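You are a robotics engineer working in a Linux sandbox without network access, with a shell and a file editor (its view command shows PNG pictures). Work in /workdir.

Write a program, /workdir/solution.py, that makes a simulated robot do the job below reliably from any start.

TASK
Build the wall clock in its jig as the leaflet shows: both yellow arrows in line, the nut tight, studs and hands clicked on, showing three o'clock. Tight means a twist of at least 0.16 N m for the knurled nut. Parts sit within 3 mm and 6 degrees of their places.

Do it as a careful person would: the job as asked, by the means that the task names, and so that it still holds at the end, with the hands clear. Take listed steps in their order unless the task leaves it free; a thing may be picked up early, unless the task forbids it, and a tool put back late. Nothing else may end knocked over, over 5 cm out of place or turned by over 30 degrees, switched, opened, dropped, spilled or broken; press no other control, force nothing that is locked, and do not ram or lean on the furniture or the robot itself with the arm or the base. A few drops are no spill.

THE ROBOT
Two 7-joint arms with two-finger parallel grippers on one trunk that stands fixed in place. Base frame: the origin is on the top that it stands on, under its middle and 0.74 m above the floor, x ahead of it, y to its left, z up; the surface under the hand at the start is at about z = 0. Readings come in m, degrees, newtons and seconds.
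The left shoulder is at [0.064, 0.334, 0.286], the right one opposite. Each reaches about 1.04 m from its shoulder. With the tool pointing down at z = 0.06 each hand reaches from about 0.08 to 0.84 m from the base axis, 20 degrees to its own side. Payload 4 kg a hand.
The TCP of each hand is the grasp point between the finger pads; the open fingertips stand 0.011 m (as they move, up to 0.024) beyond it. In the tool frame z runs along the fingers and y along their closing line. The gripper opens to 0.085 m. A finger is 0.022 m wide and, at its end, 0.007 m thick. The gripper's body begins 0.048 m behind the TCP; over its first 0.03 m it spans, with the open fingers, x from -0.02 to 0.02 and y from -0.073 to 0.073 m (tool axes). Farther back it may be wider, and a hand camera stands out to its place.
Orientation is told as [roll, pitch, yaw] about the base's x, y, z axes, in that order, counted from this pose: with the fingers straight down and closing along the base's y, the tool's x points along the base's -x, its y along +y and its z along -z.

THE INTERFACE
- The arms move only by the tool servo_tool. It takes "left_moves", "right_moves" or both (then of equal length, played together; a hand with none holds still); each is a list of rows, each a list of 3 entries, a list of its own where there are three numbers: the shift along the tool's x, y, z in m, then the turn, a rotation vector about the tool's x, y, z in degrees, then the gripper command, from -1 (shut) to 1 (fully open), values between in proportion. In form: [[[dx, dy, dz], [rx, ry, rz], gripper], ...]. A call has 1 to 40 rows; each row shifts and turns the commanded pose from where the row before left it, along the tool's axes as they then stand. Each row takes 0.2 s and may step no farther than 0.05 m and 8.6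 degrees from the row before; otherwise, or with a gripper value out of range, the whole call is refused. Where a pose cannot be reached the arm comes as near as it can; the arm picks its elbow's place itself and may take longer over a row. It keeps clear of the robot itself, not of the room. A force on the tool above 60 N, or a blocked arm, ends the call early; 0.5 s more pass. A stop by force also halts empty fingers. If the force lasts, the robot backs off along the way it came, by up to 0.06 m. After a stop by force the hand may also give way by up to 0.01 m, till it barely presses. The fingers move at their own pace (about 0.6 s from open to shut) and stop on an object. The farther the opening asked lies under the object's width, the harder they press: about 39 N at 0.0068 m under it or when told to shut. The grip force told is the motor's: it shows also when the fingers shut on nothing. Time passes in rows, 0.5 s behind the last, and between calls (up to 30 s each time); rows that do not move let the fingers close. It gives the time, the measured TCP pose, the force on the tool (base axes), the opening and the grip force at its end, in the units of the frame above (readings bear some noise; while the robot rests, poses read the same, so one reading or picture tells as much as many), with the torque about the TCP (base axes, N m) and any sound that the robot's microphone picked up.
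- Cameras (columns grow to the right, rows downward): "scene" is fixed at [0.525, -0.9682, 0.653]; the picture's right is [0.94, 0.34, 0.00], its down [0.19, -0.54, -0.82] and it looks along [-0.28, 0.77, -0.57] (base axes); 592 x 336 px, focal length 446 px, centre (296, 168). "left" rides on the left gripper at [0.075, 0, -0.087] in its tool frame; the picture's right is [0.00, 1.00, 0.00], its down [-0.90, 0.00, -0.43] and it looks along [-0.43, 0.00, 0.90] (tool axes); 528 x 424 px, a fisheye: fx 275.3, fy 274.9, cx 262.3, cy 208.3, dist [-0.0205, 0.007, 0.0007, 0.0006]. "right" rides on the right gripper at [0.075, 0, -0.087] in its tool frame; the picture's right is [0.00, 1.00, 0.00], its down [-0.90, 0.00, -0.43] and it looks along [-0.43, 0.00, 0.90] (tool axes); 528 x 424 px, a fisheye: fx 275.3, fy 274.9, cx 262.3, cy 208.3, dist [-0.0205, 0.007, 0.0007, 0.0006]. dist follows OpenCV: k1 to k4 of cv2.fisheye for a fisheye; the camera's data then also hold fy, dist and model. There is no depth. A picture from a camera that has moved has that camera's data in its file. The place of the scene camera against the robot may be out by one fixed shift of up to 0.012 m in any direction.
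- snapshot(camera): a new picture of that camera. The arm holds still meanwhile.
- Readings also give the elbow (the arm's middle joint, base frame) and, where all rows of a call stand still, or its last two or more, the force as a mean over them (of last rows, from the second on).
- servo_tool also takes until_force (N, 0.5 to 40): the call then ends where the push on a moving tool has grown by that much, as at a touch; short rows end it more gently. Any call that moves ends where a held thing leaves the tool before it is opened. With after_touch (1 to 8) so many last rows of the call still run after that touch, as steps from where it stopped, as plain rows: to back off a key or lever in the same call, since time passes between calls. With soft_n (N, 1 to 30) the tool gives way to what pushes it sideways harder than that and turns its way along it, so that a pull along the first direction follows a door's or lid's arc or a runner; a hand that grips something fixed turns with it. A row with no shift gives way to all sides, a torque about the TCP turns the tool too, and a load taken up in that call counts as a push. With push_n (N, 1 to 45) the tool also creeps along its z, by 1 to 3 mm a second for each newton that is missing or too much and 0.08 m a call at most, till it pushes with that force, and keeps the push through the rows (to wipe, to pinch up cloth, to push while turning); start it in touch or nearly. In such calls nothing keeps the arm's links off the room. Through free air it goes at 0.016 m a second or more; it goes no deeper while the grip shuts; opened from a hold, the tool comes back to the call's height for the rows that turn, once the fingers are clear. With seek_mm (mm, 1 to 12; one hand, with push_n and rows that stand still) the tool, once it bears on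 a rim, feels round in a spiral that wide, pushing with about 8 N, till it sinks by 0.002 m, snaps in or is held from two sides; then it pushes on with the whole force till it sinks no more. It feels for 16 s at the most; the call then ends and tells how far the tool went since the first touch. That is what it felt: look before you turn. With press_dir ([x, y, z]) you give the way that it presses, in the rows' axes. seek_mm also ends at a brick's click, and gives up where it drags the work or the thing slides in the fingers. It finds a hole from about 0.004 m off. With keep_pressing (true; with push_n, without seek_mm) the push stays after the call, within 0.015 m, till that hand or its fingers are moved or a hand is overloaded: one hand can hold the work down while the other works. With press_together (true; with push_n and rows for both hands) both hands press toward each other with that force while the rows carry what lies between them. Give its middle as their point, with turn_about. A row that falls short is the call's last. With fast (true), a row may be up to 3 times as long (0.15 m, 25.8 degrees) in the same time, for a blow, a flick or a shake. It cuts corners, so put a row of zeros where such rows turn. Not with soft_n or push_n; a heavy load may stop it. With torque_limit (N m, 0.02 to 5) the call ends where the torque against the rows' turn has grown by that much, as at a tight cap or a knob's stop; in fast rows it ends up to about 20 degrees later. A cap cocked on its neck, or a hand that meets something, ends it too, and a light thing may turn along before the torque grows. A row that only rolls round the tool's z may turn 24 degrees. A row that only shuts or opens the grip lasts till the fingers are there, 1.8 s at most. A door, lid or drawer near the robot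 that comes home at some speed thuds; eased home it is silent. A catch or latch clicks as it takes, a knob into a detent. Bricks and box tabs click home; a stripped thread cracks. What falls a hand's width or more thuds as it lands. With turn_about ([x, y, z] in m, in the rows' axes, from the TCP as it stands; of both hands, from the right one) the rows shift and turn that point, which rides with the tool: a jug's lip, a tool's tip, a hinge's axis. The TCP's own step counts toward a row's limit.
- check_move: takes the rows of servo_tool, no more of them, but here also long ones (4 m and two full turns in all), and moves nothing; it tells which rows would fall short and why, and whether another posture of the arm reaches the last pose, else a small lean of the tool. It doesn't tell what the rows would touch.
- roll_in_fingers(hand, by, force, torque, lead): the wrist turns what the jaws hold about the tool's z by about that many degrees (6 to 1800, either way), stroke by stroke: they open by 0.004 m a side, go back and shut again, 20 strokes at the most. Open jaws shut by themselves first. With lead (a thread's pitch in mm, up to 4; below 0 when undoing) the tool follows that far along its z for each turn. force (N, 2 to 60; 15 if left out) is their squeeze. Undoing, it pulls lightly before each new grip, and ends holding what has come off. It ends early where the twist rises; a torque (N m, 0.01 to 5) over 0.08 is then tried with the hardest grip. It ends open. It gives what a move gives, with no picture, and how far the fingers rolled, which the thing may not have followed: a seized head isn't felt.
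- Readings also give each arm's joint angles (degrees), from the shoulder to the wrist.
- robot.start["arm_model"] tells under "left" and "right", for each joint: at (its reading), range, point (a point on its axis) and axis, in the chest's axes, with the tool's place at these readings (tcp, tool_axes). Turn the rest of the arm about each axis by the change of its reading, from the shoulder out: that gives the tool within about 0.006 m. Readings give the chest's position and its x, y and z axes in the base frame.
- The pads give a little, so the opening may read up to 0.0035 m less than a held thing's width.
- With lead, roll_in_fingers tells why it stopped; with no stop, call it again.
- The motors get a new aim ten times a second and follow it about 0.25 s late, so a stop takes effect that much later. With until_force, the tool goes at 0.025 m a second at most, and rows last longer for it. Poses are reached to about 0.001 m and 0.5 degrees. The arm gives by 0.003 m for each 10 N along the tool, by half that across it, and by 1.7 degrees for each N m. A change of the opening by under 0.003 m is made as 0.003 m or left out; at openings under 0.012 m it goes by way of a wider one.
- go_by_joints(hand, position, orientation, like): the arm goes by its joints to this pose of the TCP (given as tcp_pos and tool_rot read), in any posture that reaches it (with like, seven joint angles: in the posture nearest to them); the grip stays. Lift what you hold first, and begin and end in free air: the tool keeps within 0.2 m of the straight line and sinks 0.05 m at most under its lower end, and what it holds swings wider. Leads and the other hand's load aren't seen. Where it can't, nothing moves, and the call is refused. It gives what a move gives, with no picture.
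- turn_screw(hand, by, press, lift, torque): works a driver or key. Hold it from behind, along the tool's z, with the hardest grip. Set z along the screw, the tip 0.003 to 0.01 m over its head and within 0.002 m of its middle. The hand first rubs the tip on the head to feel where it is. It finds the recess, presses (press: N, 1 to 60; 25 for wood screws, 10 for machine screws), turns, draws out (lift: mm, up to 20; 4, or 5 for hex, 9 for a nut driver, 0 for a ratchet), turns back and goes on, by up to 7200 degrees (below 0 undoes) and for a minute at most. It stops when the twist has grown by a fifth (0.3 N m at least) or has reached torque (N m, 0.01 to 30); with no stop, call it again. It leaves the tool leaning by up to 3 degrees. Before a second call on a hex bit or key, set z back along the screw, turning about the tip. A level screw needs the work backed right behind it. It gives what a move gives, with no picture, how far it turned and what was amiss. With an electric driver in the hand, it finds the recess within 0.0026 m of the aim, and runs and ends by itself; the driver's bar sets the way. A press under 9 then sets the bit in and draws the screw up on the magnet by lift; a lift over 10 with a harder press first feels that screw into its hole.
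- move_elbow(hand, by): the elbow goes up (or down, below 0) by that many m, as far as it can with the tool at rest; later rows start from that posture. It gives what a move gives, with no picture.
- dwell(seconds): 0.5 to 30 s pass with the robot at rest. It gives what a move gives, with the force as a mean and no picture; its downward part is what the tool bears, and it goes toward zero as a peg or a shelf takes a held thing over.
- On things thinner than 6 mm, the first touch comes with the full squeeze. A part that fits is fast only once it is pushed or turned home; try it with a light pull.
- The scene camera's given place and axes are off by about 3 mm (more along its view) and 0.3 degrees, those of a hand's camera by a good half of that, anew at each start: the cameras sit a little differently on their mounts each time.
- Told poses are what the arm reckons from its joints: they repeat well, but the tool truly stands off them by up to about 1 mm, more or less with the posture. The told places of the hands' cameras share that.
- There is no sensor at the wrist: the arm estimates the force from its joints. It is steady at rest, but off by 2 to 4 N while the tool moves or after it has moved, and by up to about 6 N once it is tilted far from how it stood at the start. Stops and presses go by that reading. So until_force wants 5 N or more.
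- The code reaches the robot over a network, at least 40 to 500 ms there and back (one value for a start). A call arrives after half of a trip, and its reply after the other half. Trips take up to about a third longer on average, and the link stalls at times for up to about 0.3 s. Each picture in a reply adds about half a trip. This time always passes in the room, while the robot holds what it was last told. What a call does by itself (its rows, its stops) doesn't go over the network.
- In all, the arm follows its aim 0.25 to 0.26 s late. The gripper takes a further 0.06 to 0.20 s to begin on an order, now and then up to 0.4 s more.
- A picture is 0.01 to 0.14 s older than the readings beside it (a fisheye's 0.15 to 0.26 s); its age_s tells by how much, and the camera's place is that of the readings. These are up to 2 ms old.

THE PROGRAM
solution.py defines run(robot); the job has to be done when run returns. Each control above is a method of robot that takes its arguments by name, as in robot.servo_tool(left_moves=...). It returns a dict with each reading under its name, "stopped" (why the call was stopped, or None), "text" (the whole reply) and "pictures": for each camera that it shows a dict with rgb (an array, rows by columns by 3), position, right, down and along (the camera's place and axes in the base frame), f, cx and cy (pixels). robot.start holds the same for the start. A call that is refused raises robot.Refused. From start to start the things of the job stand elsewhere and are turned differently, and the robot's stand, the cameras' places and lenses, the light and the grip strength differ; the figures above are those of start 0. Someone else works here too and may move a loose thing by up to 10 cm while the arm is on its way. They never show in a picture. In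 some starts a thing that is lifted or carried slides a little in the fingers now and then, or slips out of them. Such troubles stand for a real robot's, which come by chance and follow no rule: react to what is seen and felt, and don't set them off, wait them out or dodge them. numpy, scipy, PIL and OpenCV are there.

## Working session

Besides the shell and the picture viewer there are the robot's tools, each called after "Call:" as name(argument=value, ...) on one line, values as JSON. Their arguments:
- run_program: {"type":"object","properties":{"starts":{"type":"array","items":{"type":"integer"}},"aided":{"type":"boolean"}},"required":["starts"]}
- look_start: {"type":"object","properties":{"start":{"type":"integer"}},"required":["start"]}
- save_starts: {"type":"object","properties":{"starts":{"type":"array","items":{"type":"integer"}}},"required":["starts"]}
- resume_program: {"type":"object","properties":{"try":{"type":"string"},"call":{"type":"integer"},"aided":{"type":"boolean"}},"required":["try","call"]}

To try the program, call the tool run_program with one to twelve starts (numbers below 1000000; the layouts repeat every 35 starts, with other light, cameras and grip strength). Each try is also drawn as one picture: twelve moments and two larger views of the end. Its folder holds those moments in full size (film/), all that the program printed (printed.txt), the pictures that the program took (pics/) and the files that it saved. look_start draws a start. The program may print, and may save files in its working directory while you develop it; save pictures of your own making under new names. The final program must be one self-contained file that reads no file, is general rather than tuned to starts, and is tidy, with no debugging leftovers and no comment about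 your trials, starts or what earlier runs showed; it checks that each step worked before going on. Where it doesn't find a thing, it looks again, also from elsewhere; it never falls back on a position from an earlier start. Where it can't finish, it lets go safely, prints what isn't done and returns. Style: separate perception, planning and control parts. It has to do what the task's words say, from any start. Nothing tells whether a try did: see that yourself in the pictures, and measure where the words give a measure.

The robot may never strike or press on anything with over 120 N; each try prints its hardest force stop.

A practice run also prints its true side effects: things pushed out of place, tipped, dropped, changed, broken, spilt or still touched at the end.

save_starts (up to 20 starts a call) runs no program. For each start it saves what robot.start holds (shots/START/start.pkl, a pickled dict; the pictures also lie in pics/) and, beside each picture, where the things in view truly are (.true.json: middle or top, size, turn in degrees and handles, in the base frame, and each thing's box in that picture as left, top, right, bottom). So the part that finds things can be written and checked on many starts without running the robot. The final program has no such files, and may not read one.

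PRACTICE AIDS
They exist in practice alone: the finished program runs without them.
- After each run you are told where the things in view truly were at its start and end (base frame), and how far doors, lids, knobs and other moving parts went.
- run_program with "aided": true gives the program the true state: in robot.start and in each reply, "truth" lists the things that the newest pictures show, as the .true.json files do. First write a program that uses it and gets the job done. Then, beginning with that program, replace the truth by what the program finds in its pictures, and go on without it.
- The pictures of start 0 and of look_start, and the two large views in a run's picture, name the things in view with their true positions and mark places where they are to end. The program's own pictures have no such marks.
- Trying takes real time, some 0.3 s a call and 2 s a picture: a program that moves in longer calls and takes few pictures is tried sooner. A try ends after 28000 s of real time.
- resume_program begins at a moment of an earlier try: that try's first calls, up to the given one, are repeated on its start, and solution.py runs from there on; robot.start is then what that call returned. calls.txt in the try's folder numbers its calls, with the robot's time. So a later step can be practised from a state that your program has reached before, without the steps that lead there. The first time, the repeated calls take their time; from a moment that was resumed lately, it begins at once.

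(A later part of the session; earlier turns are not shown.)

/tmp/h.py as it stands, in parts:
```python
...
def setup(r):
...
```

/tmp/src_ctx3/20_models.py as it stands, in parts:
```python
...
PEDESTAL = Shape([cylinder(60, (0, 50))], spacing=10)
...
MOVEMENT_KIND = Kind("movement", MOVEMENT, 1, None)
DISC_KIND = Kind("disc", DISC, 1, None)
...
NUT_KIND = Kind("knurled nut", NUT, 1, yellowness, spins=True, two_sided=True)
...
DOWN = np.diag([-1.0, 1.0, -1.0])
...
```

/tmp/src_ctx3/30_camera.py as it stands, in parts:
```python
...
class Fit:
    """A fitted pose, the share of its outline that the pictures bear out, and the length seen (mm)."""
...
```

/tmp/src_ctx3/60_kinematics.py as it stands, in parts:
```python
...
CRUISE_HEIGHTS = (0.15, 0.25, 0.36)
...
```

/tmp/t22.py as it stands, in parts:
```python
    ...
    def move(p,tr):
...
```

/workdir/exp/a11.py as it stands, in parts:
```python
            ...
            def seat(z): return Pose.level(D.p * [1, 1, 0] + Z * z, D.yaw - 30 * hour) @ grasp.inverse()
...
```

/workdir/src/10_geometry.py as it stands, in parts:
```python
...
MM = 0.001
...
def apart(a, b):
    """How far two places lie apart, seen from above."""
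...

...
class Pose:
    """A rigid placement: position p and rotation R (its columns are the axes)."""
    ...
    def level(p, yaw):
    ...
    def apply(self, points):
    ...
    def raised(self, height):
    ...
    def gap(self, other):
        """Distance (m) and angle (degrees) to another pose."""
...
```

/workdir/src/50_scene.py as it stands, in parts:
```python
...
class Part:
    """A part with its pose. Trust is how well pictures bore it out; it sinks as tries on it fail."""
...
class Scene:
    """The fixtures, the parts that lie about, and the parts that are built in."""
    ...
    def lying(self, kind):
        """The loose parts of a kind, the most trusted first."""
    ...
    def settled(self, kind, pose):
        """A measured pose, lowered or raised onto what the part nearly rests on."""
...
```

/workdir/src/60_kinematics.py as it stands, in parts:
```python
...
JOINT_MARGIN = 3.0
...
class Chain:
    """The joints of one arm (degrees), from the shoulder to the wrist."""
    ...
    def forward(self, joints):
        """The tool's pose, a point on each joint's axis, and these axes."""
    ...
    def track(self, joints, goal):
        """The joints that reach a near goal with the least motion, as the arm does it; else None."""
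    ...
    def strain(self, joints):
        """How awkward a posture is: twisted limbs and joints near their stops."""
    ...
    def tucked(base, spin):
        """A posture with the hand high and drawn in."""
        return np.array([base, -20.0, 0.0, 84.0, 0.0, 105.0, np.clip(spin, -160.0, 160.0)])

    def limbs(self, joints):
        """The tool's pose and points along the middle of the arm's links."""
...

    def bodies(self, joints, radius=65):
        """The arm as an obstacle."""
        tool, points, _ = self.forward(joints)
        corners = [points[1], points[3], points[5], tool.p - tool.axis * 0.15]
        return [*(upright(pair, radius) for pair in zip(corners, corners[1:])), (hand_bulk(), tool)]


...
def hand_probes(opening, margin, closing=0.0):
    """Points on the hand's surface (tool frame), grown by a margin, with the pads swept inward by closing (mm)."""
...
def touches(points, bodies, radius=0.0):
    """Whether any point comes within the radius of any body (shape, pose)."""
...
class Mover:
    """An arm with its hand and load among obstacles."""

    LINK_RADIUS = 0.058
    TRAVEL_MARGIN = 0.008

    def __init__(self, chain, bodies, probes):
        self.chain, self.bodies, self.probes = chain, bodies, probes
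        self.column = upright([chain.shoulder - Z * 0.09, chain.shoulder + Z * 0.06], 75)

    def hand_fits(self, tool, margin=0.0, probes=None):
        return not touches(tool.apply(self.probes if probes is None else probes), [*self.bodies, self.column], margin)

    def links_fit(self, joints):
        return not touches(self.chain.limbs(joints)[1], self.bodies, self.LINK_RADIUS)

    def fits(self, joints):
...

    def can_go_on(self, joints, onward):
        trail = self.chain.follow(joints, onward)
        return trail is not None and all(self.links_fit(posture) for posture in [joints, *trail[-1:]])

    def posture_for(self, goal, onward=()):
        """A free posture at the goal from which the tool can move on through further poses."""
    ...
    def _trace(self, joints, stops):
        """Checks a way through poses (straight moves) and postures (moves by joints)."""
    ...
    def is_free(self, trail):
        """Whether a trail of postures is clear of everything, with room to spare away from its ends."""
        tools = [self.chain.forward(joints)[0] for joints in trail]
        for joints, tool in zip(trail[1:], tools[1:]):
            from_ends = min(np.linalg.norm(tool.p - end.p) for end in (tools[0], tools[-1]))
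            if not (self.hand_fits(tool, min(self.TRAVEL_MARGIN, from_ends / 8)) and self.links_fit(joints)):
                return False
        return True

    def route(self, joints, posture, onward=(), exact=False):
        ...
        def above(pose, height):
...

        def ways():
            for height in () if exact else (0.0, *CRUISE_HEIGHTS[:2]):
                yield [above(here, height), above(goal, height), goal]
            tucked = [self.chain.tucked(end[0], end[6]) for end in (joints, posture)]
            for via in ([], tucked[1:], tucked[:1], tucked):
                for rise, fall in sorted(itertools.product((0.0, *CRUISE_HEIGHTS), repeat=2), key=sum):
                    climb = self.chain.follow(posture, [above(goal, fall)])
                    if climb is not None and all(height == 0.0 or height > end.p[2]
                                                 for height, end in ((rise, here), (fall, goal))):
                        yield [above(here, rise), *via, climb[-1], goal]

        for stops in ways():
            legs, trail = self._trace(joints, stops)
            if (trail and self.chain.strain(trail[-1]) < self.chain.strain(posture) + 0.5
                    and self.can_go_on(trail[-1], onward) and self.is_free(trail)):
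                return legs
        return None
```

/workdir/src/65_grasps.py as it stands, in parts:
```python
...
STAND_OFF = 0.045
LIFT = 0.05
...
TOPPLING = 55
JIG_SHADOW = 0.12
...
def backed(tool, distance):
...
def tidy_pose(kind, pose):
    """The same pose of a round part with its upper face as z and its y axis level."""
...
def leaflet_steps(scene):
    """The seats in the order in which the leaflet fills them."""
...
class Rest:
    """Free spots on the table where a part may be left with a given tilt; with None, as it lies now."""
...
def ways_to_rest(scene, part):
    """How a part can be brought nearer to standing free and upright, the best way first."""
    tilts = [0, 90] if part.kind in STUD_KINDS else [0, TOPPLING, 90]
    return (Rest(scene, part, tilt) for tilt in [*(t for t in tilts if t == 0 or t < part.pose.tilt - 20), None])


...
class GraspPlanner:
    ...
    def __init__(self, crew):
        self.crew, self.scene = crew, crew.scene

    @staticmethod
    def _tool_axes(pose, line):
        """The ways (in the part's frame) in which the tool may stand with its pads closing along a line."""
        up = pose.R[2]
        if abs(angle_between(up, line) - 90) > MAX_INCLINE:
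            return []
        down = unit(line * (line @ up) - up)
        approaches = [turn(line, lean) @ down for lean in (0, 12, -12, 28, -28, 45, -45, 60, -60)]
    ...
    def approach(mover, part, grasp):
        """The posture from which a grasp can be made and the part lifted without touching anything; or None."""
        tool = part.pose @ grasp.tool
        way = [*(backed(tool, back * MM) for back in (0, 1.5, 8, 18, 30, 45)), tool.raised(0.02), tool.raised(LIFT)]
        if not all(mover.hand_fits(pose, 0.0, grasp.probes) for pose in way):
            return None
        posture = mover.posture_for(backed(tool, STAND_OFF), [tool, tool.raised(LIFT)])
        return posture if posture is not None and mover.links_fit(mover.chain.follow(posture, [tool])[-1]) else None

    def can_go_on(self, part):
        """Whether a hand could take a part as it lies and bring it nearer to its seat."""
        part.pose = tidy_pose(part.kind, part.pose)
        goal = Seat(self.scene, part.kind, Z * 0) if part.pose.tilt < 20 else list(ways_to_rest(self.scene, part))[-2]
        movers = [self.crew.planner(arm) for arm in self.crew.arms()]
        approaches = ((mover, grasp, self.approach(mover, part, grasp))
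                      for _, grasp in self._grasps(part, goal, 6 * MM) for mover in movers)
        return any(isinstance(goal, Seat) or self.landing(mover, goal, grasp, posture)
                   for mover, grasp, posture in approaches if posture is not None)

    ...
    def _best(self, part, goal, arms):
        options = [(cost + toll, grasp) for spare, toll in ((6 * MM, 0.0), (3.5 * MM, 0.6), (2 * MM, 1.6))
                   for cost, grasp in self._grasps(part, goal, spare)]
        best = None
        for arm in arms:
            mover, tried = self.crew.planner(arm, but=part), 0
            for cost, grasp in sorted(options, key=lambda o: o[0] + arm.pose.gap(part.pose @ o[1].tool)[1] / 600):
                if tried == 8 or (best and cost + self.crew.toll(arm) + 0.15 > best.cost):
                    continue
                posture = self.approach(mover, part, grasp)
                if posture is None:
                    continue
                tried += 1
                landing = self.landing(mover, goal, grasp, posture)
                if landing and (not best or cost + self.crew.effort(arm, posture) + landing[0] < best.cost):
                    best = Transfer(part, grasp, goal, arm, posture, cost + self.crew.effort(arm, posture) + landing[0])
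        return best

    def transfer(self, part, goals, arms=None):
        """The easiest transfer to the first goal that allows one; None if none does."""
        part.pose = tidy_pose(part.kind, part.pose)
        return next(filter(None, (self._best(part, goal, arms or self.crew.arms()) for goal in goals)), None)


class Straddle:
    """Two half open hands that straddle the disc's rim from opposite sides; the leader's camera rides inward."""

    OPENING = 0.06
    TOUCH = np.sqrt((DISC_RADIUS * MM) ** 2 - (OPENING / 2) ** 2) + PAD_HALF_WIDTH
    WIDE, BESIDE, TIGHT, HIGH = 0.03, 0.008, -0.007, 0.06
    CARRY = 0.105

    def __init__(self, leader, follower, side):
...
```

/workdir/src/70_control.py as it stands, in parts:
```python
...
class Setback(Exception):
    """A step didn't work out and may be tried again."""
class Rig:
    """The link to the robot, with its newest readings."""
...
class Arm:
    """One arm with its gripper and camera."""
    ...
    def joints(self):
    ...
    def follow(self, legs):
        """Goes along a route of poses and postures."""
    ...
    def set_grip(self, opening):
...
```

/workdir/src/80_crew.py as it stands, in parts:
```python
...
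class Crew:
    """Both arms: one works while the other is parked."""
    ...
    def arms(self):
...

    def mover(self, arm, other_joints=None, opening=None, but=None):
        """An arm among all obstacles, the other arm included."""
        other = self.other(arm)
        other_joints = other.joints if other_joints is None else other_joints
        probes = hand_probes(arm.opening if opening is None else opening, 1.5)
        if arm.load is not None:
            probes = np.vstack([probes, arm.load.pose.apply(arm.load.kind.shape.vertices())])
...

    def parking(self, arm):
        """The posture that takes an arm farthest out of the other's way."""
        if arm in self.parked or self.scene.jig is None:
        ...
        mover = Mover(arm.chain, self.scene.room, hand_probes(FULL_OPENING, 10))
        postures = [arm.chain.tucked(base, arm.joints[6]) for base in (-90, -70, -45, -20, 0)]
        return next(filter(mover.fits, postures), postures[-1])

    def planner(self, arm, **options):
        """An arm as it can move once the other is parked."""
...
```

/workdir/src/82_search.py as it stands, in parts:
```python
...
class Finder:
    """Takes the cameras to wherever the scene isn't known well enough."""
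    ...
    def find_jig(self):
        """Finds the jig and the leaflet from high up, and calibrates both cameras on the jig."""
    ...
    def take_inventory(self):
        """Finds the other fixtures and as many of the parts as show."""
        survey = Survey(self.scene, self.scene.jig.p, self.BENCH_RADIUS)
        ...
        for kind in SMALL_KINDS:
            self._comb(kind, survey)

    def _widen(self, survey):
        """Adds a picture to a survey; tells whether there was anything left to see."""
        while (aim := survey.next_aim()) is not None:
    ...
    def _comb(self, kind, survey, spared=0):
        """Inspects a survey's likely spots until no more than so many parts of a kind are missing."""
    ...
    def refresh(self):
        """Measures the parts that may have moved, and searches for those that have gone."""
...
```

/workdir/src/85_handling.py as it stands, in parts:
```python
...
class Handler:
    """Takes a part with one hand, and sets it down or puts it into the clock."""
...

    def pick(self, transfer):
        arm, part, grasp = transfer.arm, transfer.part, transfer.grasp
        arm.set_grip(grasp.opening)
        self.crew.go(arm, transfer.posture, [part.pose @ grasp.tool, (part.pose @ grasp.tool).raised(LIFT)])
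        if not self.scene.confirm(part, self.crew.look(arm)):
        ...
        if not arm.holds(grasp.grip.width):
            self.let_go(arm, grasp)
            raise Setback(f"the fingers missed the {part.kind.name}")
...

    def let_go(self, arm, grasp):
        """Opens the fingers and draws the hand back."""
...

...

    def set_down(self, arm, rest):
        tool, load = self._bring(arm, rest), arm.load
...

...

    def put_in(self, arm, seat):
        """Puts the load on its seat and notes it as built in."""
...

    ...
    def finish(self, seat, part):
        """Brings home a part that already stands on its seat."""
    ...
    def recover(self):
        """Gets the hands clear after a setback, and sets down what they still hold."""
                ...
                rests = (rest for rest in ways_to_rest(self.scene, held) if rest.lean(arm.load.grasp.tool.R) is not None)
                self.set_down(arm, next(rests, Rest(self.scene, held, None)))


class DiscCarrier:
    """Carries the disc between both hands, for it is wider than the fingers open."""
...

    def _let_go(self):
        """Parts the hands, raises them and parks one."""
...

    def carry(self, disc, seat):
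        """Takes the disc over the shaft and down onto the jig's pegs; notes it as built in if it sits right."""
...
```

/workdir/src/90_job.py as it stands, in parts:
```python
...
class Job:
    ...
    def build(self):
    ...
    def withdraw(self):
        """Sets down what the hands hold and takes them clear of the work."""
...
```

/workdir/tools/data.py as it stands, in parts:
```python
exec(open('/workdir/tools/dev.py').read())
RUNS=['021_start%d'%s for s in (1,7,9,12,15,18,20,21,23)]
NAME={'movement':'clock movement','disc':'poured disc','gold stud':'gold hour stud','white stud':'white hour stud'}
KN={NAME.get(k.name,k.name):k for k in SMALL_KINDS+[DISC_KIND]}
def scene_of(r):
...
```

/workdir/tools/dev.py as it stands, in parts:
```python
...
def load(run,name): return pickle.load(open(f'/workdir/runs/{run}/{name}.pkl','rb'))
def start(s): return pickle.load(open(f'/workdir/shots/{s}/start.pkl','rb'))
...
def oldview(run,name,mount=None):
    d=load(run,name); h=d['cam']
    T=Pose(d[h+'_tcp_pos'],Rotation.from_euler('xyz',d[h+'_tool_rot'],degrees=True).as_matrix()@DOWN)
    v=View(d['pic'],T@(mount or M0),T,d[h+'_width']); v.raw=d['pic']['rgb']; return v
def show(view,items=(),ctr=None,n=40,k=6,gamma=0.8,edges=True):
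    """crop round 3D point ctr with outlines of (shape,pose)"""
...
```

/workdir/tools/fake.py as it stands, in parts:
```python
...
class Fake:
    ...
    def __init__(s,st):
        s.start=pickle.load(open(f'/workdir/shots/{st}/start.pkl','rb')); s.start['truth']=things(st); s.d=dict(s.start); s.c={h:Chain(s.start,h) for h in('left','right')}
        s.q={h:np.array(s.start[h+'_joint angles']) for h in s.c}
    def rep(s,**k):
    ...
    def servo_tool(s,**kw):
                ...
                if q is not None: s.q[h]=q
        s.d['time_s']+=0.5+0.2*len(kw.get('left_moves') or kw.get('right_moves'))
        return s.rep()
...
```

View /workdir/v/a.png

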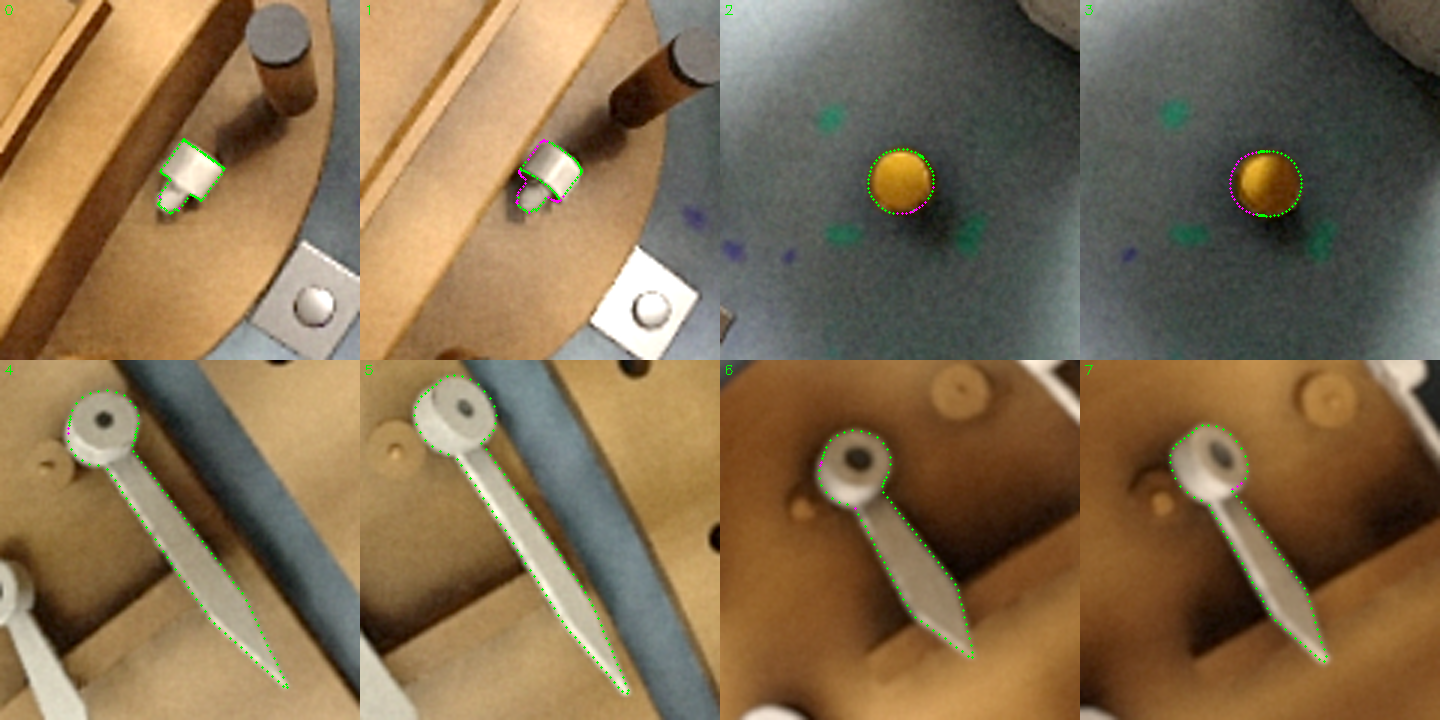

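```bash
cd /workdir && cat > tools/sim.py <<'EOF'
"""sim.py RUNINDEX...: the job on a kinematic stand-in with ideal perception (scenes of run 021)"""
exec(open('/workdir/tools/data.py').read())
for f in sorted(glob.glob('/workdir/src/[7-9]*.py')): exec(compile(open(f).read(),f,'exec'))
out={**pickle.load(open('/tmp/t10_0.pkl','rb')),**pickle.load(open('/tmp/t10_1.pkl','rb'))}; KK={k.name:k for k in KN.values()}
class Fake:
    class Refused(Exception): pass
    def __init__(s,st):
        s.start=start(st); s.d=dict(s.start); s.c={h:Chain(s.start,h) for h in('left','right')}
        s.q={h:np.array(s.start[h+'_joint angles']) for h in s.c}; s.n=0; s.rolls=0
    def rep(s,**k):
        s.n+=1
        for h in s.c:
            T=s.c[h].forward(s.q[h])[0]; s.d[h+'_tcp_pos']=T.p.tolist(); s.d[h+'_tool_rot']=Rotation.from_matrix(T.R@DOWN).as_euler('xyz',degrees=True).round(1).tolist(); s.d[h+'_joint angles']=s.q[h].tolist()
        return {**s.d,'text':'snap','stopped':None,**k}
    def servo_tool(s,**kw):
        for h in s.c:
            rows=kw.get(h+'_moves')
            if not rows: continue
            T=s.c[h].forward(s.q[h])[0]
            for d,r,g in rows:
                assert np.linalg.norm(d)<=0.05 and np.linalg.norm(r)<=(24 if r[0]==r[1]==0 else 8.6) and len(rows)<=40,(d,r,len(rows))
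                T=T@Pose(d,Rotation.from_rotvec(r,degrees=True).as_matrix()); s.d[h+'_width']=(g+1)/2*0.085
                q=s.c[h].track(s.q[h],T)
                if q is not None: s.q[h]=q
        s.d['time_s']+=0.9+0.2*len(kw.get('left_moves') or kw.get('right_moves'))
        return s.rep()
    def go_by_joints(s,hand,position,orientation,like):
        s.d['time_s']+=max(2.6,np.abs(s.q[hand]-like).max()/20); s.q[hand]=np.array(like); return s.rep()
    def roll_in_fingers(s,**k): s.rolls+=1; s.d['time_s']+=30; return s.rep(stopped='twist' if s.rolls>5 else None)
    def __getattr__(s,n): s.d['time_s']+=1; return lambda **k: s.rep()
Arm.holds=lambda s,w:True
def stock(s,views,place,radius):
    for p in list(s.loose):
        if apart(p.middle,place)<radius and not p.measured:
            pose=p.pose
            if p.kind in HAND_KINDS and abs(pose.tilt-TOPPLING)<2: pose=Pose.level(pose.p*[1,1,0],pose.yaw)
            s.loose.remove(p); s.loose.append(Part(p.kind,s.settled(p.kind,pose),0.8))
Scene.take_stock=stock; Scene.confirm=lambda s,p,v:True; Scene.refit_clock=lambda s,*a:True; Scene.find_on_seat=lambda s,k,p,v:Fit(p,1)
measure_load=lambda v,l:Fit(l.pose,1); measure_disc=lambda v,p,*a:Fit(p,1)
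fit_outline=lambda sh,g,*a,**k:Fit(g.raised(max(0,.052-g.p[2])),1)
Finder._search=lambda *a:None
for i in sys.argv[1:]:
    r='021_start'+i; d,sc0=scene_of(r); f=Fake(int(i)); job=Job(f); sc=job.scene; sc.__dict__.update(sc0.__dict__); t=time.time()
    sc.fixtures.append((PEDESTAL,Pose(sc.loose[0].pose.p*[1,1,0])))
    sc.loose+=[Part(KK[n],Pose(p,Rr),tr) for n,p,Rr,tr in out[r][0] if n!='disc']
    job.todo=[s for n,s in enumerate(job.todo) if sum(x.kind is s.kind for x in job.todo[:n])<len(sc.lying(s.kind))]
    job.finder.find_jig=job.finder.take_inventory=lambda:None
    try: job.build()
    except Setback as e: print('giving up',e)
    job.withdraw(); print(i,'todo',[s.name for s in job.todo],'sim %.0f s, calls %d, cpu %.0f'%(f.d['time_s'],f.n,time.time()-t),flush=True)
EOF
export OMP_NUM_THREADS=1; (timeout 560 python3 tools/sim.py 1 9 15 21 > /tmp/o0 2>&1 & timeout 560 python3 tools/sim.py 7 12 18 23 > /tmp/o1 2>&1; wait); uniq -c /tmp/o0; uniq -c /tmp/o1
```

```text
     10 Setback: there is no free way for the left arm.
      1 giving up too many tries
      1 Setback: there is no free way for the left arm.
      1 1 todo ['movement', 'rubber washer', 'disc', 'steel washer', 'knurled nut', 'stud at 12', 'stud at 3', 'stud at 6', 'stud at 1', 'stud at 2', 'stud at 4', 'stud at 5', 'stud at 7', 'stud at 8', 'stud at 10', 'hour hand', 'minute hand'] sim 14 s, calls 11, cpu 17
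      1 giving up too many tries
      1 9 todo ['stud at 1', 'stud at 2', 'stud at 4', 'stud at 5', 'stud at 7', 'stud at 8', 'hour hand', 'minute hand'] sim 808 s, calls 395, cpu 30
     10 Setback: there is no free way for the left arm.
      1 giving up too many tries
      1 Setback: there is no free way for the left arm.
      1 15 todo ['steel washer', 'knurled nut', 'stud at 12', 'stud at 3', 'stud at 6', 'stud at 1', 'stud at 2', 'stud at 4', 'stud at 5', 'stud at 7', 'stud at 8', 'stud at 10', 'hour hand', 'minute hand'] sim 138 s, calls 79, cpu 13
      1 giving up too many tries
      1 21 todo ['stud at 1', 'stud at 2', 'stud at 4', 'stud at 5', 'stud at 7', 'stud at 8', 'hour hand', 'minute hand'] sim 756 s, calls 371, cpu 28
      9 Setback: there is no free way for the left arm.
      1 giving up too many tries
      1 Setback: there is no free way for the left arm.
      1 7 todo ['movement', 'rubber washer', 'disc', 'steel washer', 'knurled nut', 'stud at 12', 'stud at 3', 'stud at 6', 'stud at 1', 'stud at 2', 'stud at 4', 'stud at 5', 'stud at 7', 'stud at 8', 'hour hand', 'minute hand'] sim 30 s, calls 18, cpu 9
     10 Setback: there is no free way for the left arm.
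      1 giving up too many tries
      1 Setback: there is no free way for the left arm.
      1 12 todo ['movement', 'rubber washer', 'disc', 'steel washer', 'knurled nut', 'stud at 12', 'stud at 3', 'stud at 6', 'stud at 1', 'stud at 2', 'stud at 4', 'stud at 5', 'stud at 7', 'stud at 8', 'hour hand', 'minute hand'] sim 16 s, calls 11, cpu 23
     10 Setback: there is no free way for the left arm.
      1 giving up too many tries
      1 Setback: there is no free way for the left arm.
      1 18 todo ['movement', 'rubber washer', 'disc', 'steel washer', 'knurled nut', 'stud at 12', 'stud at 3', 'stud at 6', 'stud at 9', 'stud at 1', 'stud at 2', 'stud at 4', 'stud at 5', 'stud at 7', 'stud at 8', 'stud at 10', 'hour hand', 'minute hand'] sim 46 s, calls 31, cpu 14
      8 Setback: there is no free way for the left arm.
      1 giving up too many tries
      2 Setback: there is no free way for the left arm.
      1 23 todo ['movement', 'rubber washer', 'disc', 'steel washer', 'knurled nut', 'stud at 12', 'stud at 3', 'stud at 6', 'stud at 1', 'stud at 2', 'stud at 4', 'stud at 5', 'stud at 7', 'stud at 8', 'stud at 10', 'hour hand', 'minute hand'] sim 82 s, calls 50, cpu 26
```

```bash
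cd /workdir && cat > /tmp/dbg.py <<'EOF'
src=open('/workdir/tools/sim.py').read()
a=src.index('for i in sys.argv[1:]:')
exec(src[:a])
_route=Mover.route
def route(s,joints,posture,onward=(),exact=False):
    legs=_route(s,joints,posture,onward,exact)
    if legs is None:
        H,G=s.chain.forward(joints)[0],s.chain.forward(posture)[0]
        def hit(q):
            T,L=s.chain.limbs(q); return [i for i,b in enumerate([*s.bodies,s.column]) if touches(T.apply(s.probes),[b])],[i for i,b in enumerate(s.bodies) if touches(L,[b],s.LINK_RADIUS)]
        print('NOROUTE',joints.round(),(H.p*1000).round(),round(H.tilt),hit(joints),'->',posture.round(),(G.p*1000).round(),round(G.tilt),hit(posture),'exact',exact,len(s.bodies),'goon',s.can_go_on(posture,onward))
        for nm,q,T in (('rise',joints,H),('fall',posture,G)):
            o=[]
            for h in CRUISE_HEIGHTS:
                tr=s.chain.follow(q,[T.raised(max(0,h-T.p[2]))]); o.append(None if tr is None else [hit(x) for x in tr if hit(x)!=([],[])][:1])
            print('  ',nm,o)
        raise SystemExit
    return legs
Mover.route=route
exec(src[a:])
EOF
export OMP_NUM_THREADS=1; for i in 1 15 7 12 18 23; do timeout 90 python3 /tmp/dbg.py $i; done
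```

```text
NOROUTE [ 44.  35.   0.  46.   0.  99. 136.] [456. -58. 366.] 180 ([], []) -> [-90. -20.   0.  84.   0. 105. 136.] [ 61. 528. 515.] 169 ([], []) exact True 32 goon True
   rise [[], [], []]
   fall [[], [], []]
NOROUTE [ 69.  33.  -5.  97.   4.  50. -71.] [ 202. -118.  126.] 180 ([], []) -> [-90. -20.   0.  84.   0. 105. -71.] [ 62. 528. 515.] 169 ([], []) exact True 32 goon True
   rise [[], [], [([], [29])]]
   fall [[], [], []]
NOROUTE [ 79.  67.   0.  39.  12.  84. 139.] [ 244. -285.   69.] 165 ([], [27]) -> [ 75.  68.  -0.  31.  -0.  82. 145.] [ 242. -346.   90.] 180 ([], []) exact False 31 goon True
   rise [[([], [27])], None, None]
   fall [[], None, None]
NOROUTE [ 44.  36.   0.  46.  -0.  99. 136.] [456. -59. 366.] 180 ([], []) -> [-90. -20.   0.  84.   0. 105. 136.] [ 62. 528. 515.] 169 ([], []) exact True 31 goon True
   rise [[], [], []]
   fall [[], [], []]
NOROUTE [ 71.  42. -12.  82.   9.  57.  50.] [ 171. -197.  121.] 180 ([], []) -> [84. 41. -0. 94. -0. 45.  5.] [ 107. -165.   75.] 180 ([], []) exact False 33 goon True
   rise [[], [([29], [])], [([29], [])]]
   fall [[([29], [29])], [([29], [29])], [([29], [29])]]
NOROUTE [ 71.  38.  18. 113. -76.  35. -42.] [ 227. -168.   80.] 150 ([], []) -> [  93.   65.  -25.   76.   60.   91. -154.] [ 134. -164.   59.] 128 ([], []) exact False 31 goon True
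   rise [[], [], []]
   fall [[], [([27], [27])], None]
```

```bash
cd /workdir && cat > /tmp/t24.py <<'EOF'
exec(open('/tmp/h.py').read())
d,sc,crew,pl=setup('021_start1')
for a in (crew.left,crew.right):
    print(a.hand,a.chain.limits.tolist(),a.chain.senses,a.chain.shoulder); q=crew.parking(a); print(q,a.chain.forward(q)[0].p)
EOF
python3 /tmp/t24.py; grep -n "go_by_joints" runs/021_start1/log.txt | head -20 | cut -c1-220; diff <(sed -n '/def parking/,/def planner/p' /tmp/src_ctx3/80_crew.py) <(sed -n '/def parking/,/def planner/p' src/80_crew.py)
```

```text
left [[-175.0, 175.0], [-126.0, 126.0], [-175.0, 175.0], [2.0, 145.0], [-175.0, 175.0], [-117.0, 117.0], [-175.0, 175.0]] [-1.  1.  1.  1.  1.  1.  1.] [0.060066   0.32998799 0.2857    ]
[-90.  -20.    0.   84.    0.  105.  135.7] [0.06148073 0.52774886 0.5150326 ]
right [[-175.0, 175.0], [-126.0, 126.0], [-175.0, 175.0], [2.0, 145.0], [-175.0, 175.0], [-117.0, 117.0], [-175.0, 175.0]] [ 1.  1. -1.  1. -1.  1. -1.] [ 0.059934   -0.33001199  0.2857    ]
[ -90.  -20.    0.   84.    0.  105. -137.] [ 0.0613009  -0.52768875  0.51505684]
3:  #3 go_by_joints {} t=7.3 r n=0 p=[  61.5 -527.2  515.6] r=[-7.6, -8.3, -46.7] F=[-1.8, -0.2, -1.6] w=0.0851 q=[ -89  -20    0   84    0  105 -138] 
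4:  #4 go_by_joints {} t=10.3 l n=0 p=[ 324.6 -128.   134.7] r=[0.1, 0.1, 9.9] F=[-0.2, -0.1, -0.7] w=0.0851 q=[ 60  39   0  84   0  58 111] 
6:  #6 go_by_joints {} t=17.6 l n=0 p=[ 324.3 -128.1  135.2] r=[0.3, 0.0, 120.0] F=[-1.7, -0.7, 0.6] w=0.0851 q=[60 39  0 84  0 57  0] 
8:  #8 go_by_joints {} t=25.0 l n=0 p=[ 324.1 -128.   134.8] r=[0.0, 0.0, -129.9] F=[-2.7, -0.4, 0.3] w=0.0851 q=[  61   39    2   84   -2   57 -109] 
11:  #10 go_by_joints {} t=29.7 l n=0 p=[154.2 156.6 514.5] r=[10.4, -3.5, -132.9] F=[0.2, -1.7, 1.5] w=0.0851 q=[  58  -20   -1   84   -1  105 -107] 
12:  #11 go_by_joints {} t=37.4 l n=0 p=[ 61.4 528.  514.7] r=[10.2, -3.7, 18.1] F=[-0.2, 0.1, 1.6] w=0.0851 q=[ -90  -20    0   84    0  105 -108] 
13:  #12 go_by_joints {} t=41.3 r n=0 p=[ 349.1 -485.7  340.5] r=[-4.8, -3.0, 27.2] F=[0.0, -1.0, -0.7] w=0.0851 q=[ -35   -1   -6  102    0   74 -124] 
14:  #13 go_by_joints {} t=45.7 r n=0 p=[ 324.1 -128.   135.2] r=[0.1, 0.0, 107.2] F=[2.4, -0.8, -0.1] w=0.0851 q=[  37   18    0  122    0   40 -110] 
16:  #15 go_by_joints {} t=52.9 r n=0 p=[ 324.4 -127.6  134.5] r=[-0.1, 0.2, -142.9] F=[0.9, -0.9, -2.4] w=0.0851 q=[ 36  18  -1 122   0  40   0] 
18:  #17 go_by_joints {} t=60.3 r n=0 p=[ 324.2 -127.6  134.8] r=[0.1, -0.1, -33.1] F=[1.2, 0.1, -2.3] w=0.0851 q=[ 37  18   0 122   0  40 110] 
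67:  #65 go_by_joints {} t=131.6 r n=0 p=[ 317.1 -402.4  104. ] r=[0.0, -0.2, -33.0] F=[1.5, -0.7, -0.5] w=0.0851 q=[-36  18 -25 135  16  29 146] 
95:  #93 go_by_joints {} t=174.9 r n=0 p=[ 317.4 -351.7  336.1] r=[5.5, -0.1, -116.4] F=[2.0, -0.2, -3.3] w=0.0851 q=[-18 -11 -12 110   0  75  69] 
96:  #94 go_by_joints {} t=179.2 r n=0 p=[  61.4 -527.6  515. ] r=[10.2, 3.8, 160.2] F=[0.5, 1.8, -1.2] w=0.0851 q=[-89 -20   1  84   0 105  70] 
```

```bash
cd /workdir && python3 - <<'EOF'
s=open('/tmp/dbg.py').read()
s=s.replace("        raise SystemExit","""        tk=[s.chain.tucked(e[0],e[6]) for e in (joints,posture)]
        for via in ([],tk[:1],tk):
            legs,trail=s._trace(joints,[H.raised(max(0,.25-H.p[2])),*via,posture,G])
            print('  via',len(via),None if trail is None else [(q.round().tolist(),hit(q),s.hand_fits(s.chain.forward(q)[0],0.008)) for q in trail if not s.fits(q)][:1], trail and s.is_free(trail))
        raise SystemExit""")
open('/tmp/dbg.py','w').write(s)
EOF
export OMP_NUM_THREADS=1; for i in 1 15 23; do timeout 90 python3 /tmp/dbg.py $i; done
```

```text
NOROUTE [ 44.  35.   0.  46.   0.  99. 136.] [456. -58. 366.] 180 ([], []) -> [-90. -20.   0.  84.   0. 105. 136.] [ 61. 528. 515.] 169 ([], []) exact True 32 goon True
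   rise [[], [], []]
   fall [[], [], []]
  via 0 [([22.0, 26.0, 0.0, 52.0, 0.0, 100.0, 136.0], ([2], []), False)] False
  via 1 [([-47.0, -20.0, 0.0, 84.0, 0.0, 105.0, 136.0], ([], []), False)] False
  via 2 [([-47.0, -20.0, 0.0, 84.0, 0.0, 105.0, 136.0], ([], []), False)] False
NOROUTE [ 69.  33.  -5.  97.   4.  50. -71.] [ 202. -118.  126.] 180 ([], []) -> [-90. -20.   0.  84.   0. 105. -71.] [ 62. 528. 515.] 169 ([], []) exact True 32 goon True
   rise [[], [], [([], [29])]]
   fall [[], [], []]
  via 0 [([64.0, 24.0, -6.0, 85.0, 3.0, 71.0, -70.0], ([], [29]), True)] False
  via 1 [([-35.0, -20.0, 0.0, 84.0, 0.0, 105.0, -71.0], ([], []), False)] False
  via 2 [([-35.0, -20.0, 0.0, 84.0, 0.0, 105.0, -71.0], ([], []), False)] False
NOROUTE [ 71.  38.  18. 113. -76.  35. -42.] [ 227. -168.   80.] 150 ([], []) -> [  93.   65.  -25.   76.   60.   91. -154.] [ 134. -164.   59.] 128 ([], []) exact False 31 goon True
   rise [[], [], []]
   fall [[], [([27], [27])], None]
  via 0 [([87.0, 42.0, 4.0, 89.0, 4.0, 71.0, -113.0], ([], [27]), True)] False
  via 1 [([80.0, 15.0, -10.0, 81.0, 25.0, 99.0, -89.0], ([], [27]), True)] False
  via 2 [([93.0, 18.0, -11.0, 80.0, 27.0, 99.0, -154.0], ([], [27]), True)] False
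```

View /workdir/runs/021_start9/film.png

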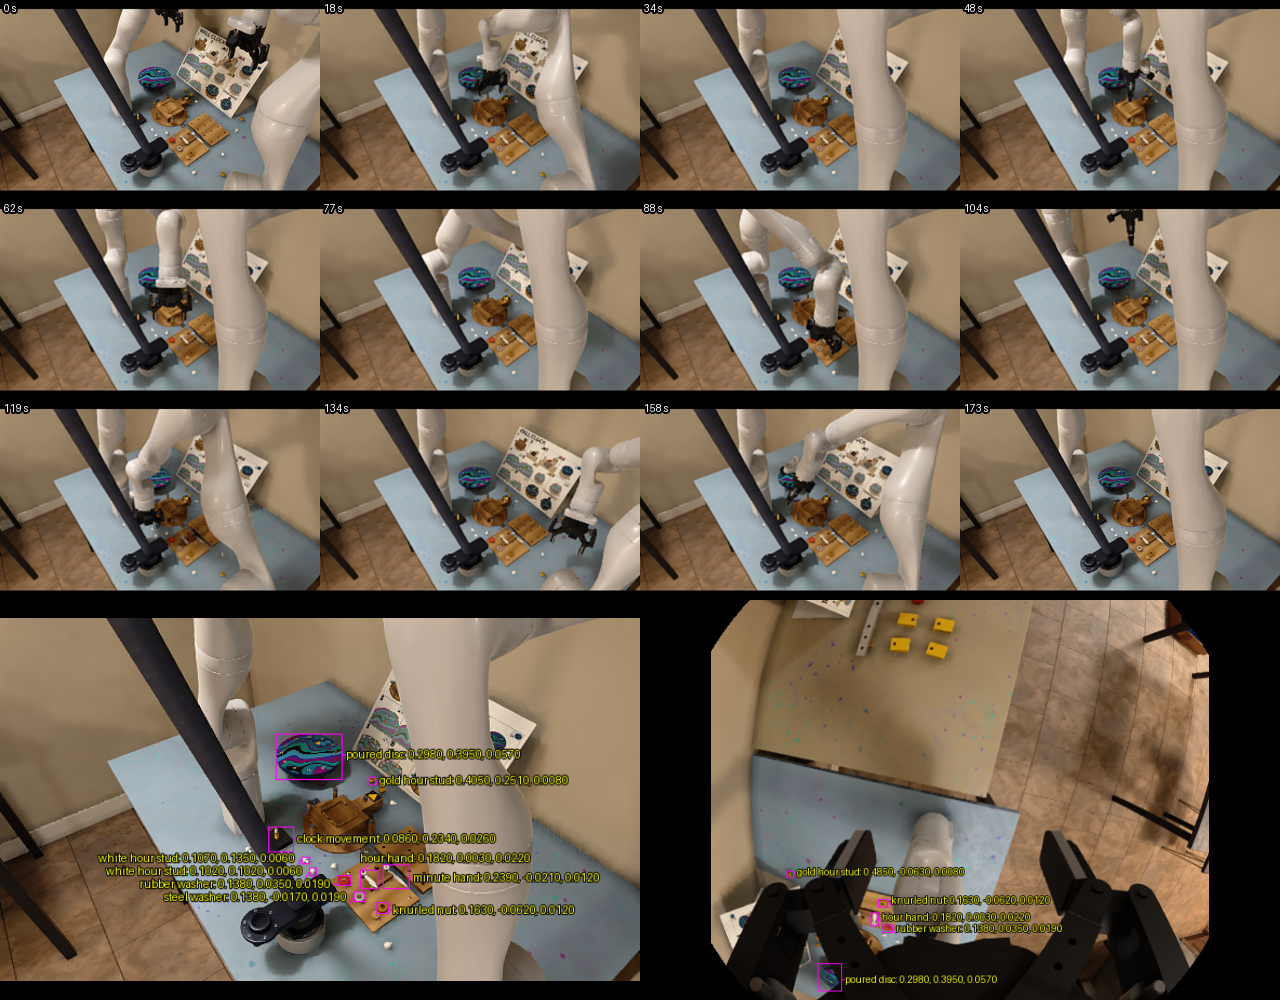

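```bash
cd /workdir && python3 - <<'EOF'
p='/workdir/src/60_kinematics.py'; s=open(p).read()
s=s.replace("np.array([base, -20.0, 0.0, 84.0, 0.0, 105.0, np.clip(spin, -160.0, 160.0)])","np.array([base, -25.0, 0.0, 68.0, 0.0, 108.0, np.clip(spin, -160.0, 160.0)])")
s=s.replace("def bodies(self, joints, radius=65):","def bodies(self, joints, radius=56):")
s=s.replace('''    LINK_RADIUS = 0.058
    TRAVEL_MARGIN = 0.008
''','''    LINK_RADIUS, LINK_MARGIN = 0.054, 0.008
    TRAVEL_MARGIN = 0.008
''')
s=s.replace('''    def links_fit(self, joints):
        return not touches(self.chain.limbs(joints)[1], self.bodies, self.LINK_RADIUS)
''','''    def links_fit(self, joints, margin=LINK_MARGIN):
        return not touches(self.chain.limbs(joints)[1], self.bodies, self.LINK_RADIUS + margin)
''')
s=s.replace('''    def can_go_on(self, joints, onward):
        trail = self.chain.follow(joints, onward)
        return trail is not None and all(self.links_fit(posture) for posture in [joints, *trail[-1:]])
''','''    def can_go_on(self, joints, onward, margin=LINK_MARGIN):
        trail = self.chain.follow(joints, onward)
        return trail is not None and all(self.links_fit(posture, margin) for posture in [joints, *trail])
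''')
s=s.replace("and self.links_fit(joints)):\n                return False","and self.links_fit(joints, 0.0)):\n                return False")
a=s.index("        def ways():"); 
s=s[:a]+'''        def ways():
            for height in () if exact else (0.0, *CRUISE_HEIGHTS[:2]):
                yield [above(here, height), above(goal, height), goal]
            climbs = [self.chain.follow(posture, [above(goal, height)]) for height in (0.0, *CRUISE_HEIGHTS)]
            ends = [(above(here, rise), climb[-1]) for rise in (0.0, *CRUISE_HEIGHTS) for climb in climbs if climb]
            ends.sort(key=lambda end: end[0].p[2] + self.chain.forward(end[1])[0].p[2])
            tucked = [self.chain.tucked(end[0], end[6]) for end in (joints, posture)]
            for via, (rise, fall) in itertools.product(([], tucked[1:], tucked[:1], tucked), ends):
                yield [rise, *via, fall, goal]
            chance = np.random.default_rng(0)
            for _ in range(150):
                rise, fall = ends[chance.integers(len(ends))]
                via = [(end + tuck) / 2 + chance.normal(0, 25, 7) for end, tuck in zip((joints, posture), tucked)]
                if min(map(self.chain.margin, via)) > JOINT_MARGIN and all(map(self.fits, via)):
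                    yield [rise, *via, fall, goal]

        for stops in ways():
            legs, trail = self._trace(joints, stops)
            if (trail and self.chain.strain(trail[-1]) < self.chain.strain(posture) + 0.5
                    and self.can_go_on(trail[-1], onward, 0.002) and self.is_free(trail)):
                return legs
        return None
'''
open(p,'w').write(s)
p='/workdir/src/80_crew.py'; s=open(p).read()
s=s.replace("probes = hand_probes(arm.opening if opening is None else opening, 1.5)","probes = hand_probes(arm.opening, 0.3)").replace("def mover(self, arm, other_joints=None, opening=None, but=None):","def mover(self, arm, other_joints=None, but=None):")
s=s.replace("for base in (-90, -70, -45, -20, 0)]","for base in (0, 20, 40)]").replace("The posture that takes an arm farthest out of the other's way.","A posture high up that takes an arm out of the other's way.")
open(p,'w').write(s)

p='/workdir/src/65_grasps.py'; s=open(p).read()
s=s.replace('''        posture = mover.posture_for(backed(tool, STAND_OFF), [tool, tool.raised(LIFT)])
        return posture if posture is not None and mover.links_fit(mover.chain.follow(posture, [tool])[-1]) else None
''','''        return mover.posture_for(backed(tool, STAND_OFF), [tool, tool.raised(LIFT)])
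''')
s=s.replace('''        self.crew, self.scene = crew, crew.scene

    @staticmethod
    def _tool_axes''','''        self.crew, self.scene = crew, crew.scene
        self.failed = []

    def _stigma(self, tool):
        """What it costs to try much the same grasp as one that failed."""
        return 1.5 * sum(tool.gap(other)[0] < 0.012 and tool.gap(other)[1] < 25 for other in self.failed)

    @staticmethod
    def _tool_axes''')
s=s.replace('''        options = [(cost + toll, grasp) for spare, toll in ((6 * MM, 0.0), (3.5 * MM, 0.6), (2 * MM, 1.6))
''','''        options = [(cost + toll + self._stigma(part.pose @ grasp.tool), grasp)
                   for spare, toll in ((6 * MM, 0.0), (3.5 * MM, 0.6), (2 * MM, 1.6))
''')
a=s.index('    def transfer('); b=s.index('class Straddle')
s=s[:a]+'''    def transfer(self, errands, arms=None):
        """The easiest transfer for the first errand (a part and a goal) that allows one; None if none does."""
        for part, goal in errands:
            part.pose = tidy_pose(part.kind, part.pose)
            transfer = self._best(part, goal, arms or self.crew.arms())
            if transfer is not None:
                return transfer
        return None


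'''+s[b:]
s=s.replace('''    """How a part can be brought nearer to standing free and upright, the best way first."""
    tilts = [0, 90] if part.kind in STUD_KINDS else [0, TOPPLING, 90]
    return (Rest(scene, part, tilt) for tilt in [*(t for t in tilts if t == 0 or t < part.pose.tilt - 20), None])
''','''    """How a part can be brought nearer to standing free and upright, the best way first."""
    tilts = [0, 90] if part.kind in STUD_KINDS else [0, TOPPLING, 90]
    return [Rest(scene, part, tilt) for tilt in [*(t for t in tilts if t == 0 or t < part.pose.tilt - 20), None]]
''').replace("list(ways_to_rest(self.scene, part))[-2]","ways_to_rest(self.scene, part)[-2]")
open(p,'w').write(s)

p='/workdir/src/85_handling.py'; s=open(p).read()
s=s.replace('''    def pick(self, transfer):
        arm, part, grasp = transfer.arm, transfer.part, transfer.grasp
        arm.set_grip(grasp.opening)
''','''    def carry_out(self, transfer):
        """Takes a part and brings it to its goal. A grasp that fails isn't liked again."""
        self.planner.failed.append(transfer.part.pose @ transfer.grasp.tool)
        self._pick(transfer)
        (self._put_in if isinstance(transfer.goal, Seat) else self._set_down)(transfer.arm, transfer.goal)
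        self.planner.failed.pop()

    def _pick(self, transfer):
        arm, part, grasp = transfer.arm, transfer.part, transfer.grasp
        arm.set_grip(grasp.opening)
''').replace("def set_down(","def _set_down(").replace("def put_in(","def _put_in(").replace("self.set_down(","self._set_down(").replace("let_go(arm","_let_go(arm").replace("def let_go","def _let_go")
open(p,'w').write(s)
EOF
cat > src/90_job.py <<'EOF'


# ======================================================================================
# The job
# ======================================================================================

class Job:
    """The leaflet's steps, each one tried until it has been seen or felt to work."""

    MOST_MOVES = 14

    def __init__(self, robot):
        self.scene = Scene()
        self.crew = Crew(Rig(robot), self.scene)
        self.finder, self.handler = Finder(self.crew), Handler(self.crew)
        self.planner = self.handler.planner
        self.todo = leaflet_steps(self.scene)

    def _persist(self, move, *arguments):
        """Repeats a move until it tells that its step is done, getting clear after each setback."""
        troubled = False
        for _ in range(self.MOST_MOVES):
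            try:
                if troubled:
                    self.handler.recover()
                    troubled = False
                if move(*arguments):
                    return
            except Setback as setback:
                print(f"Setback: {setback}.")
                troubled = True
        raise Setback("too many tries")

    def _set_aside(self, parts):
        """Moves one of some parts to a free spot, if possible one that gets nearer to upright by that."""
        errands = [(part, rest) for part in parts for rest in ways_to_rest(self.scene, part)]
        transfer = self.planner.transfer(sorted(errands, key=lambda errand: errand[1].tilt is None))
        if transfer is not None:
            self.handler.carry_out(transfer)
        return transfer is not None

    def _clear_jig(self):
        """Takes one stray part from where the disc would cover it; tells whether none is left."""
        self.finder.refresh()
        return not self._set_aside([part for part in self.scene.loose if part.kind not in (MOVEMENT_KIND, DISC_KIND)
                                    and apart(part.middle, self.scene.jig.p) < JIG_SHADOW])

    def _install(self, seat):
        """Makes one move toward filling a seat; tells whether it is filled."""
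        parts = self.finder.parts(seat.kind)
        if seat.kind is DISC_KIND:
            DiscCarrier(self.crew).carry(parts[0], seat)
            return True
        for part in filter(seat.bears, parts):
            self.handler.finish(seat, part)
            return True
        errands = [(part, seat) for part in parts]
        transfer = seat.kind is NUT_KIND and self.planner.transfer(errands, [self.crew.right])
        transfer = transfer or self.planner.transfer(errands)
        if transfer is not None:
            self.handler.carry_out(transfer)
            return True
        neighbours = [part for part in self.scene.loose
                      if part.kind is not DISC_KIND and 0 < apart(part.middle, parts[0].middle) < 0.07]
        if not self._set_aside(parts) and not self._set_aside(neighbours):
            parts[0].measured = False
            raise Setback(f"no hand gets at the {seat.kind.name}")
        return False

    def prepare(self):
        self.finder.find_jig()
        self._persist(self.finder.take_inventory)
        self._persist(self._clear_jig)

    def build(self):
        while self.todo:
            self._persist(self._install, self.todo[0])
            self.todo.pop(0)

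    def withdraw(self):
        """Sets down what the hands hold and takes them clear of the work."""
        for step in (self.handler.recover, *(functools.partial(self.crew.park, arm) for arm in self.crew.arms())):
            try:
                step()
            except Setback as setback:
                print(f"Setback: {setback}.")


def run(robot):
    job = Job(robot)
    try:
        job.prepare()
        job.build()
    except Setback as setback:
        print(f"Giving up: {setback}.")
    job.withdraw()
    print("Not done: " + ", ".join(seat.name for seat in job.todo) if job.todo else "The clock is built.")
EOF
python3 - <<'EOF'
p='/workdir/src/82_search.py'; s=open(p).read()
s=s.replace('''        """Finds the other fixtures and as many of the parts as show."""''','''        """Finds the other fixtures and as many of the parts as show; the rest is searched for when its turn comes."""''')
s=s.replace('''            self._comb(kind, survey)

    def _widen''','''            self._comb(kind, survey)
        return True

    def _widen''')
open(p,'w').write(s)
p='/workdir/tools/sim.py'; s=open(p).read()
s=s.replace("job.finder.take_inventory=lambda:None","job.finder.take_inventory=lambda:True").replace("try: job.build()","try: job.prepare(); job.build()")
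open(p,'w').write(s)
EOF
export OMP_NUM_THREADS=1; (timeout 560 python3 tools/sim.py 1 9 15 21 20 > /tmp/o0 2>&1 & timeout 560 python3 tools/sim.py 7 12 18 23 > /tmp/o1 2>&1; wait); uniq -c /tmp/o0; uniq -c /tmp/o1
```

```text
      1 giving up too many tries
      1 1 todo ['stud at 4', 'stud at 5', 'stud at 7', 'stud at 8', 'stud at 10', 'hour hand', 'minute hand'] sim 974 s, calls 523, cpu 47
      1 giving up too many tries
      1 9 todo ['stud at 1', 'stud at 2', 'stud at 4', 'stud at 5', 'stud at 7', 'stud at 8', 'hour hand', 'minute hand'] sim 888 s, calls 471, cpu 39
      1 giving up too many tries
      1 15 todo ['stud at 5', 'stud at 7', 'stud at 8', 'stud at 10', 'hour hand', 'minute hand'] sim 994 s, calls 544, cpu 46
      1 giving up too many tries
      1 21 todo ['stud at 4', 'stud at 5', 'stud at 7', 'stud at 8', 'hour hand', 'minute hand'] sim 961 s, calls 516, cpu 38
     12 Setback: there is no free way for the left arm.
      1 giving up too many tries
      1 Setback: there is no free way for the left arm.
      1 20 todo ['stud at 6', 'stud at 1', 'stud at 2', 'stud at 4', 'stud at 5', 'stud at 7', 'stud at 8', 'stud at 10', 'hour hand', 'minute hand'] sim 499 s, calls 211, cpu 33
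      1 giving up too many tries
      1 7 todo ['stud at 4', 'stud at 5', 'stud at 7', 'stud at 8', 'hour hand', 'minute hand'] sim 960 s, calls 519, cpu 48
     14 Setback: no arm gets there.
      1 giving up too many tries
      1 12 todo ['disc', 'steel washer', 'knurled nut', 'stud at 12', 'stud at 3', 'stud at 6', 'stud at 1', 'stud at 2', 'stud at 4', 'stud at 5', 'stud at 7', 'stud at 8', 'hour hand', 'minute hand'] sim 135 s, calls 79, cpu 66
     14 Setback: no arm gets there.
      1 giving up too many tries
      1 18 todo ['disc', 'steel washer', 'knurled nut', 'stud at 12', 'stud at 3', 'stud at 6', 'stud at 9', 'stud at 1', 'stud at 2', 'stud at 4', 'stud at 5', 'stud at 7', 'stud at 8', 'stud at 10', 'hour hand', 'minute hand'] sim 90 s, calls 57, cpu 36
      1 giving up too many tries
      1 23 todo ['stud at 5', 'stud at 7', 'stud at 8', 'stud at 10', 'hour hand', 'minute hand'] sim 1091 s, calls 602, cpu 60
```

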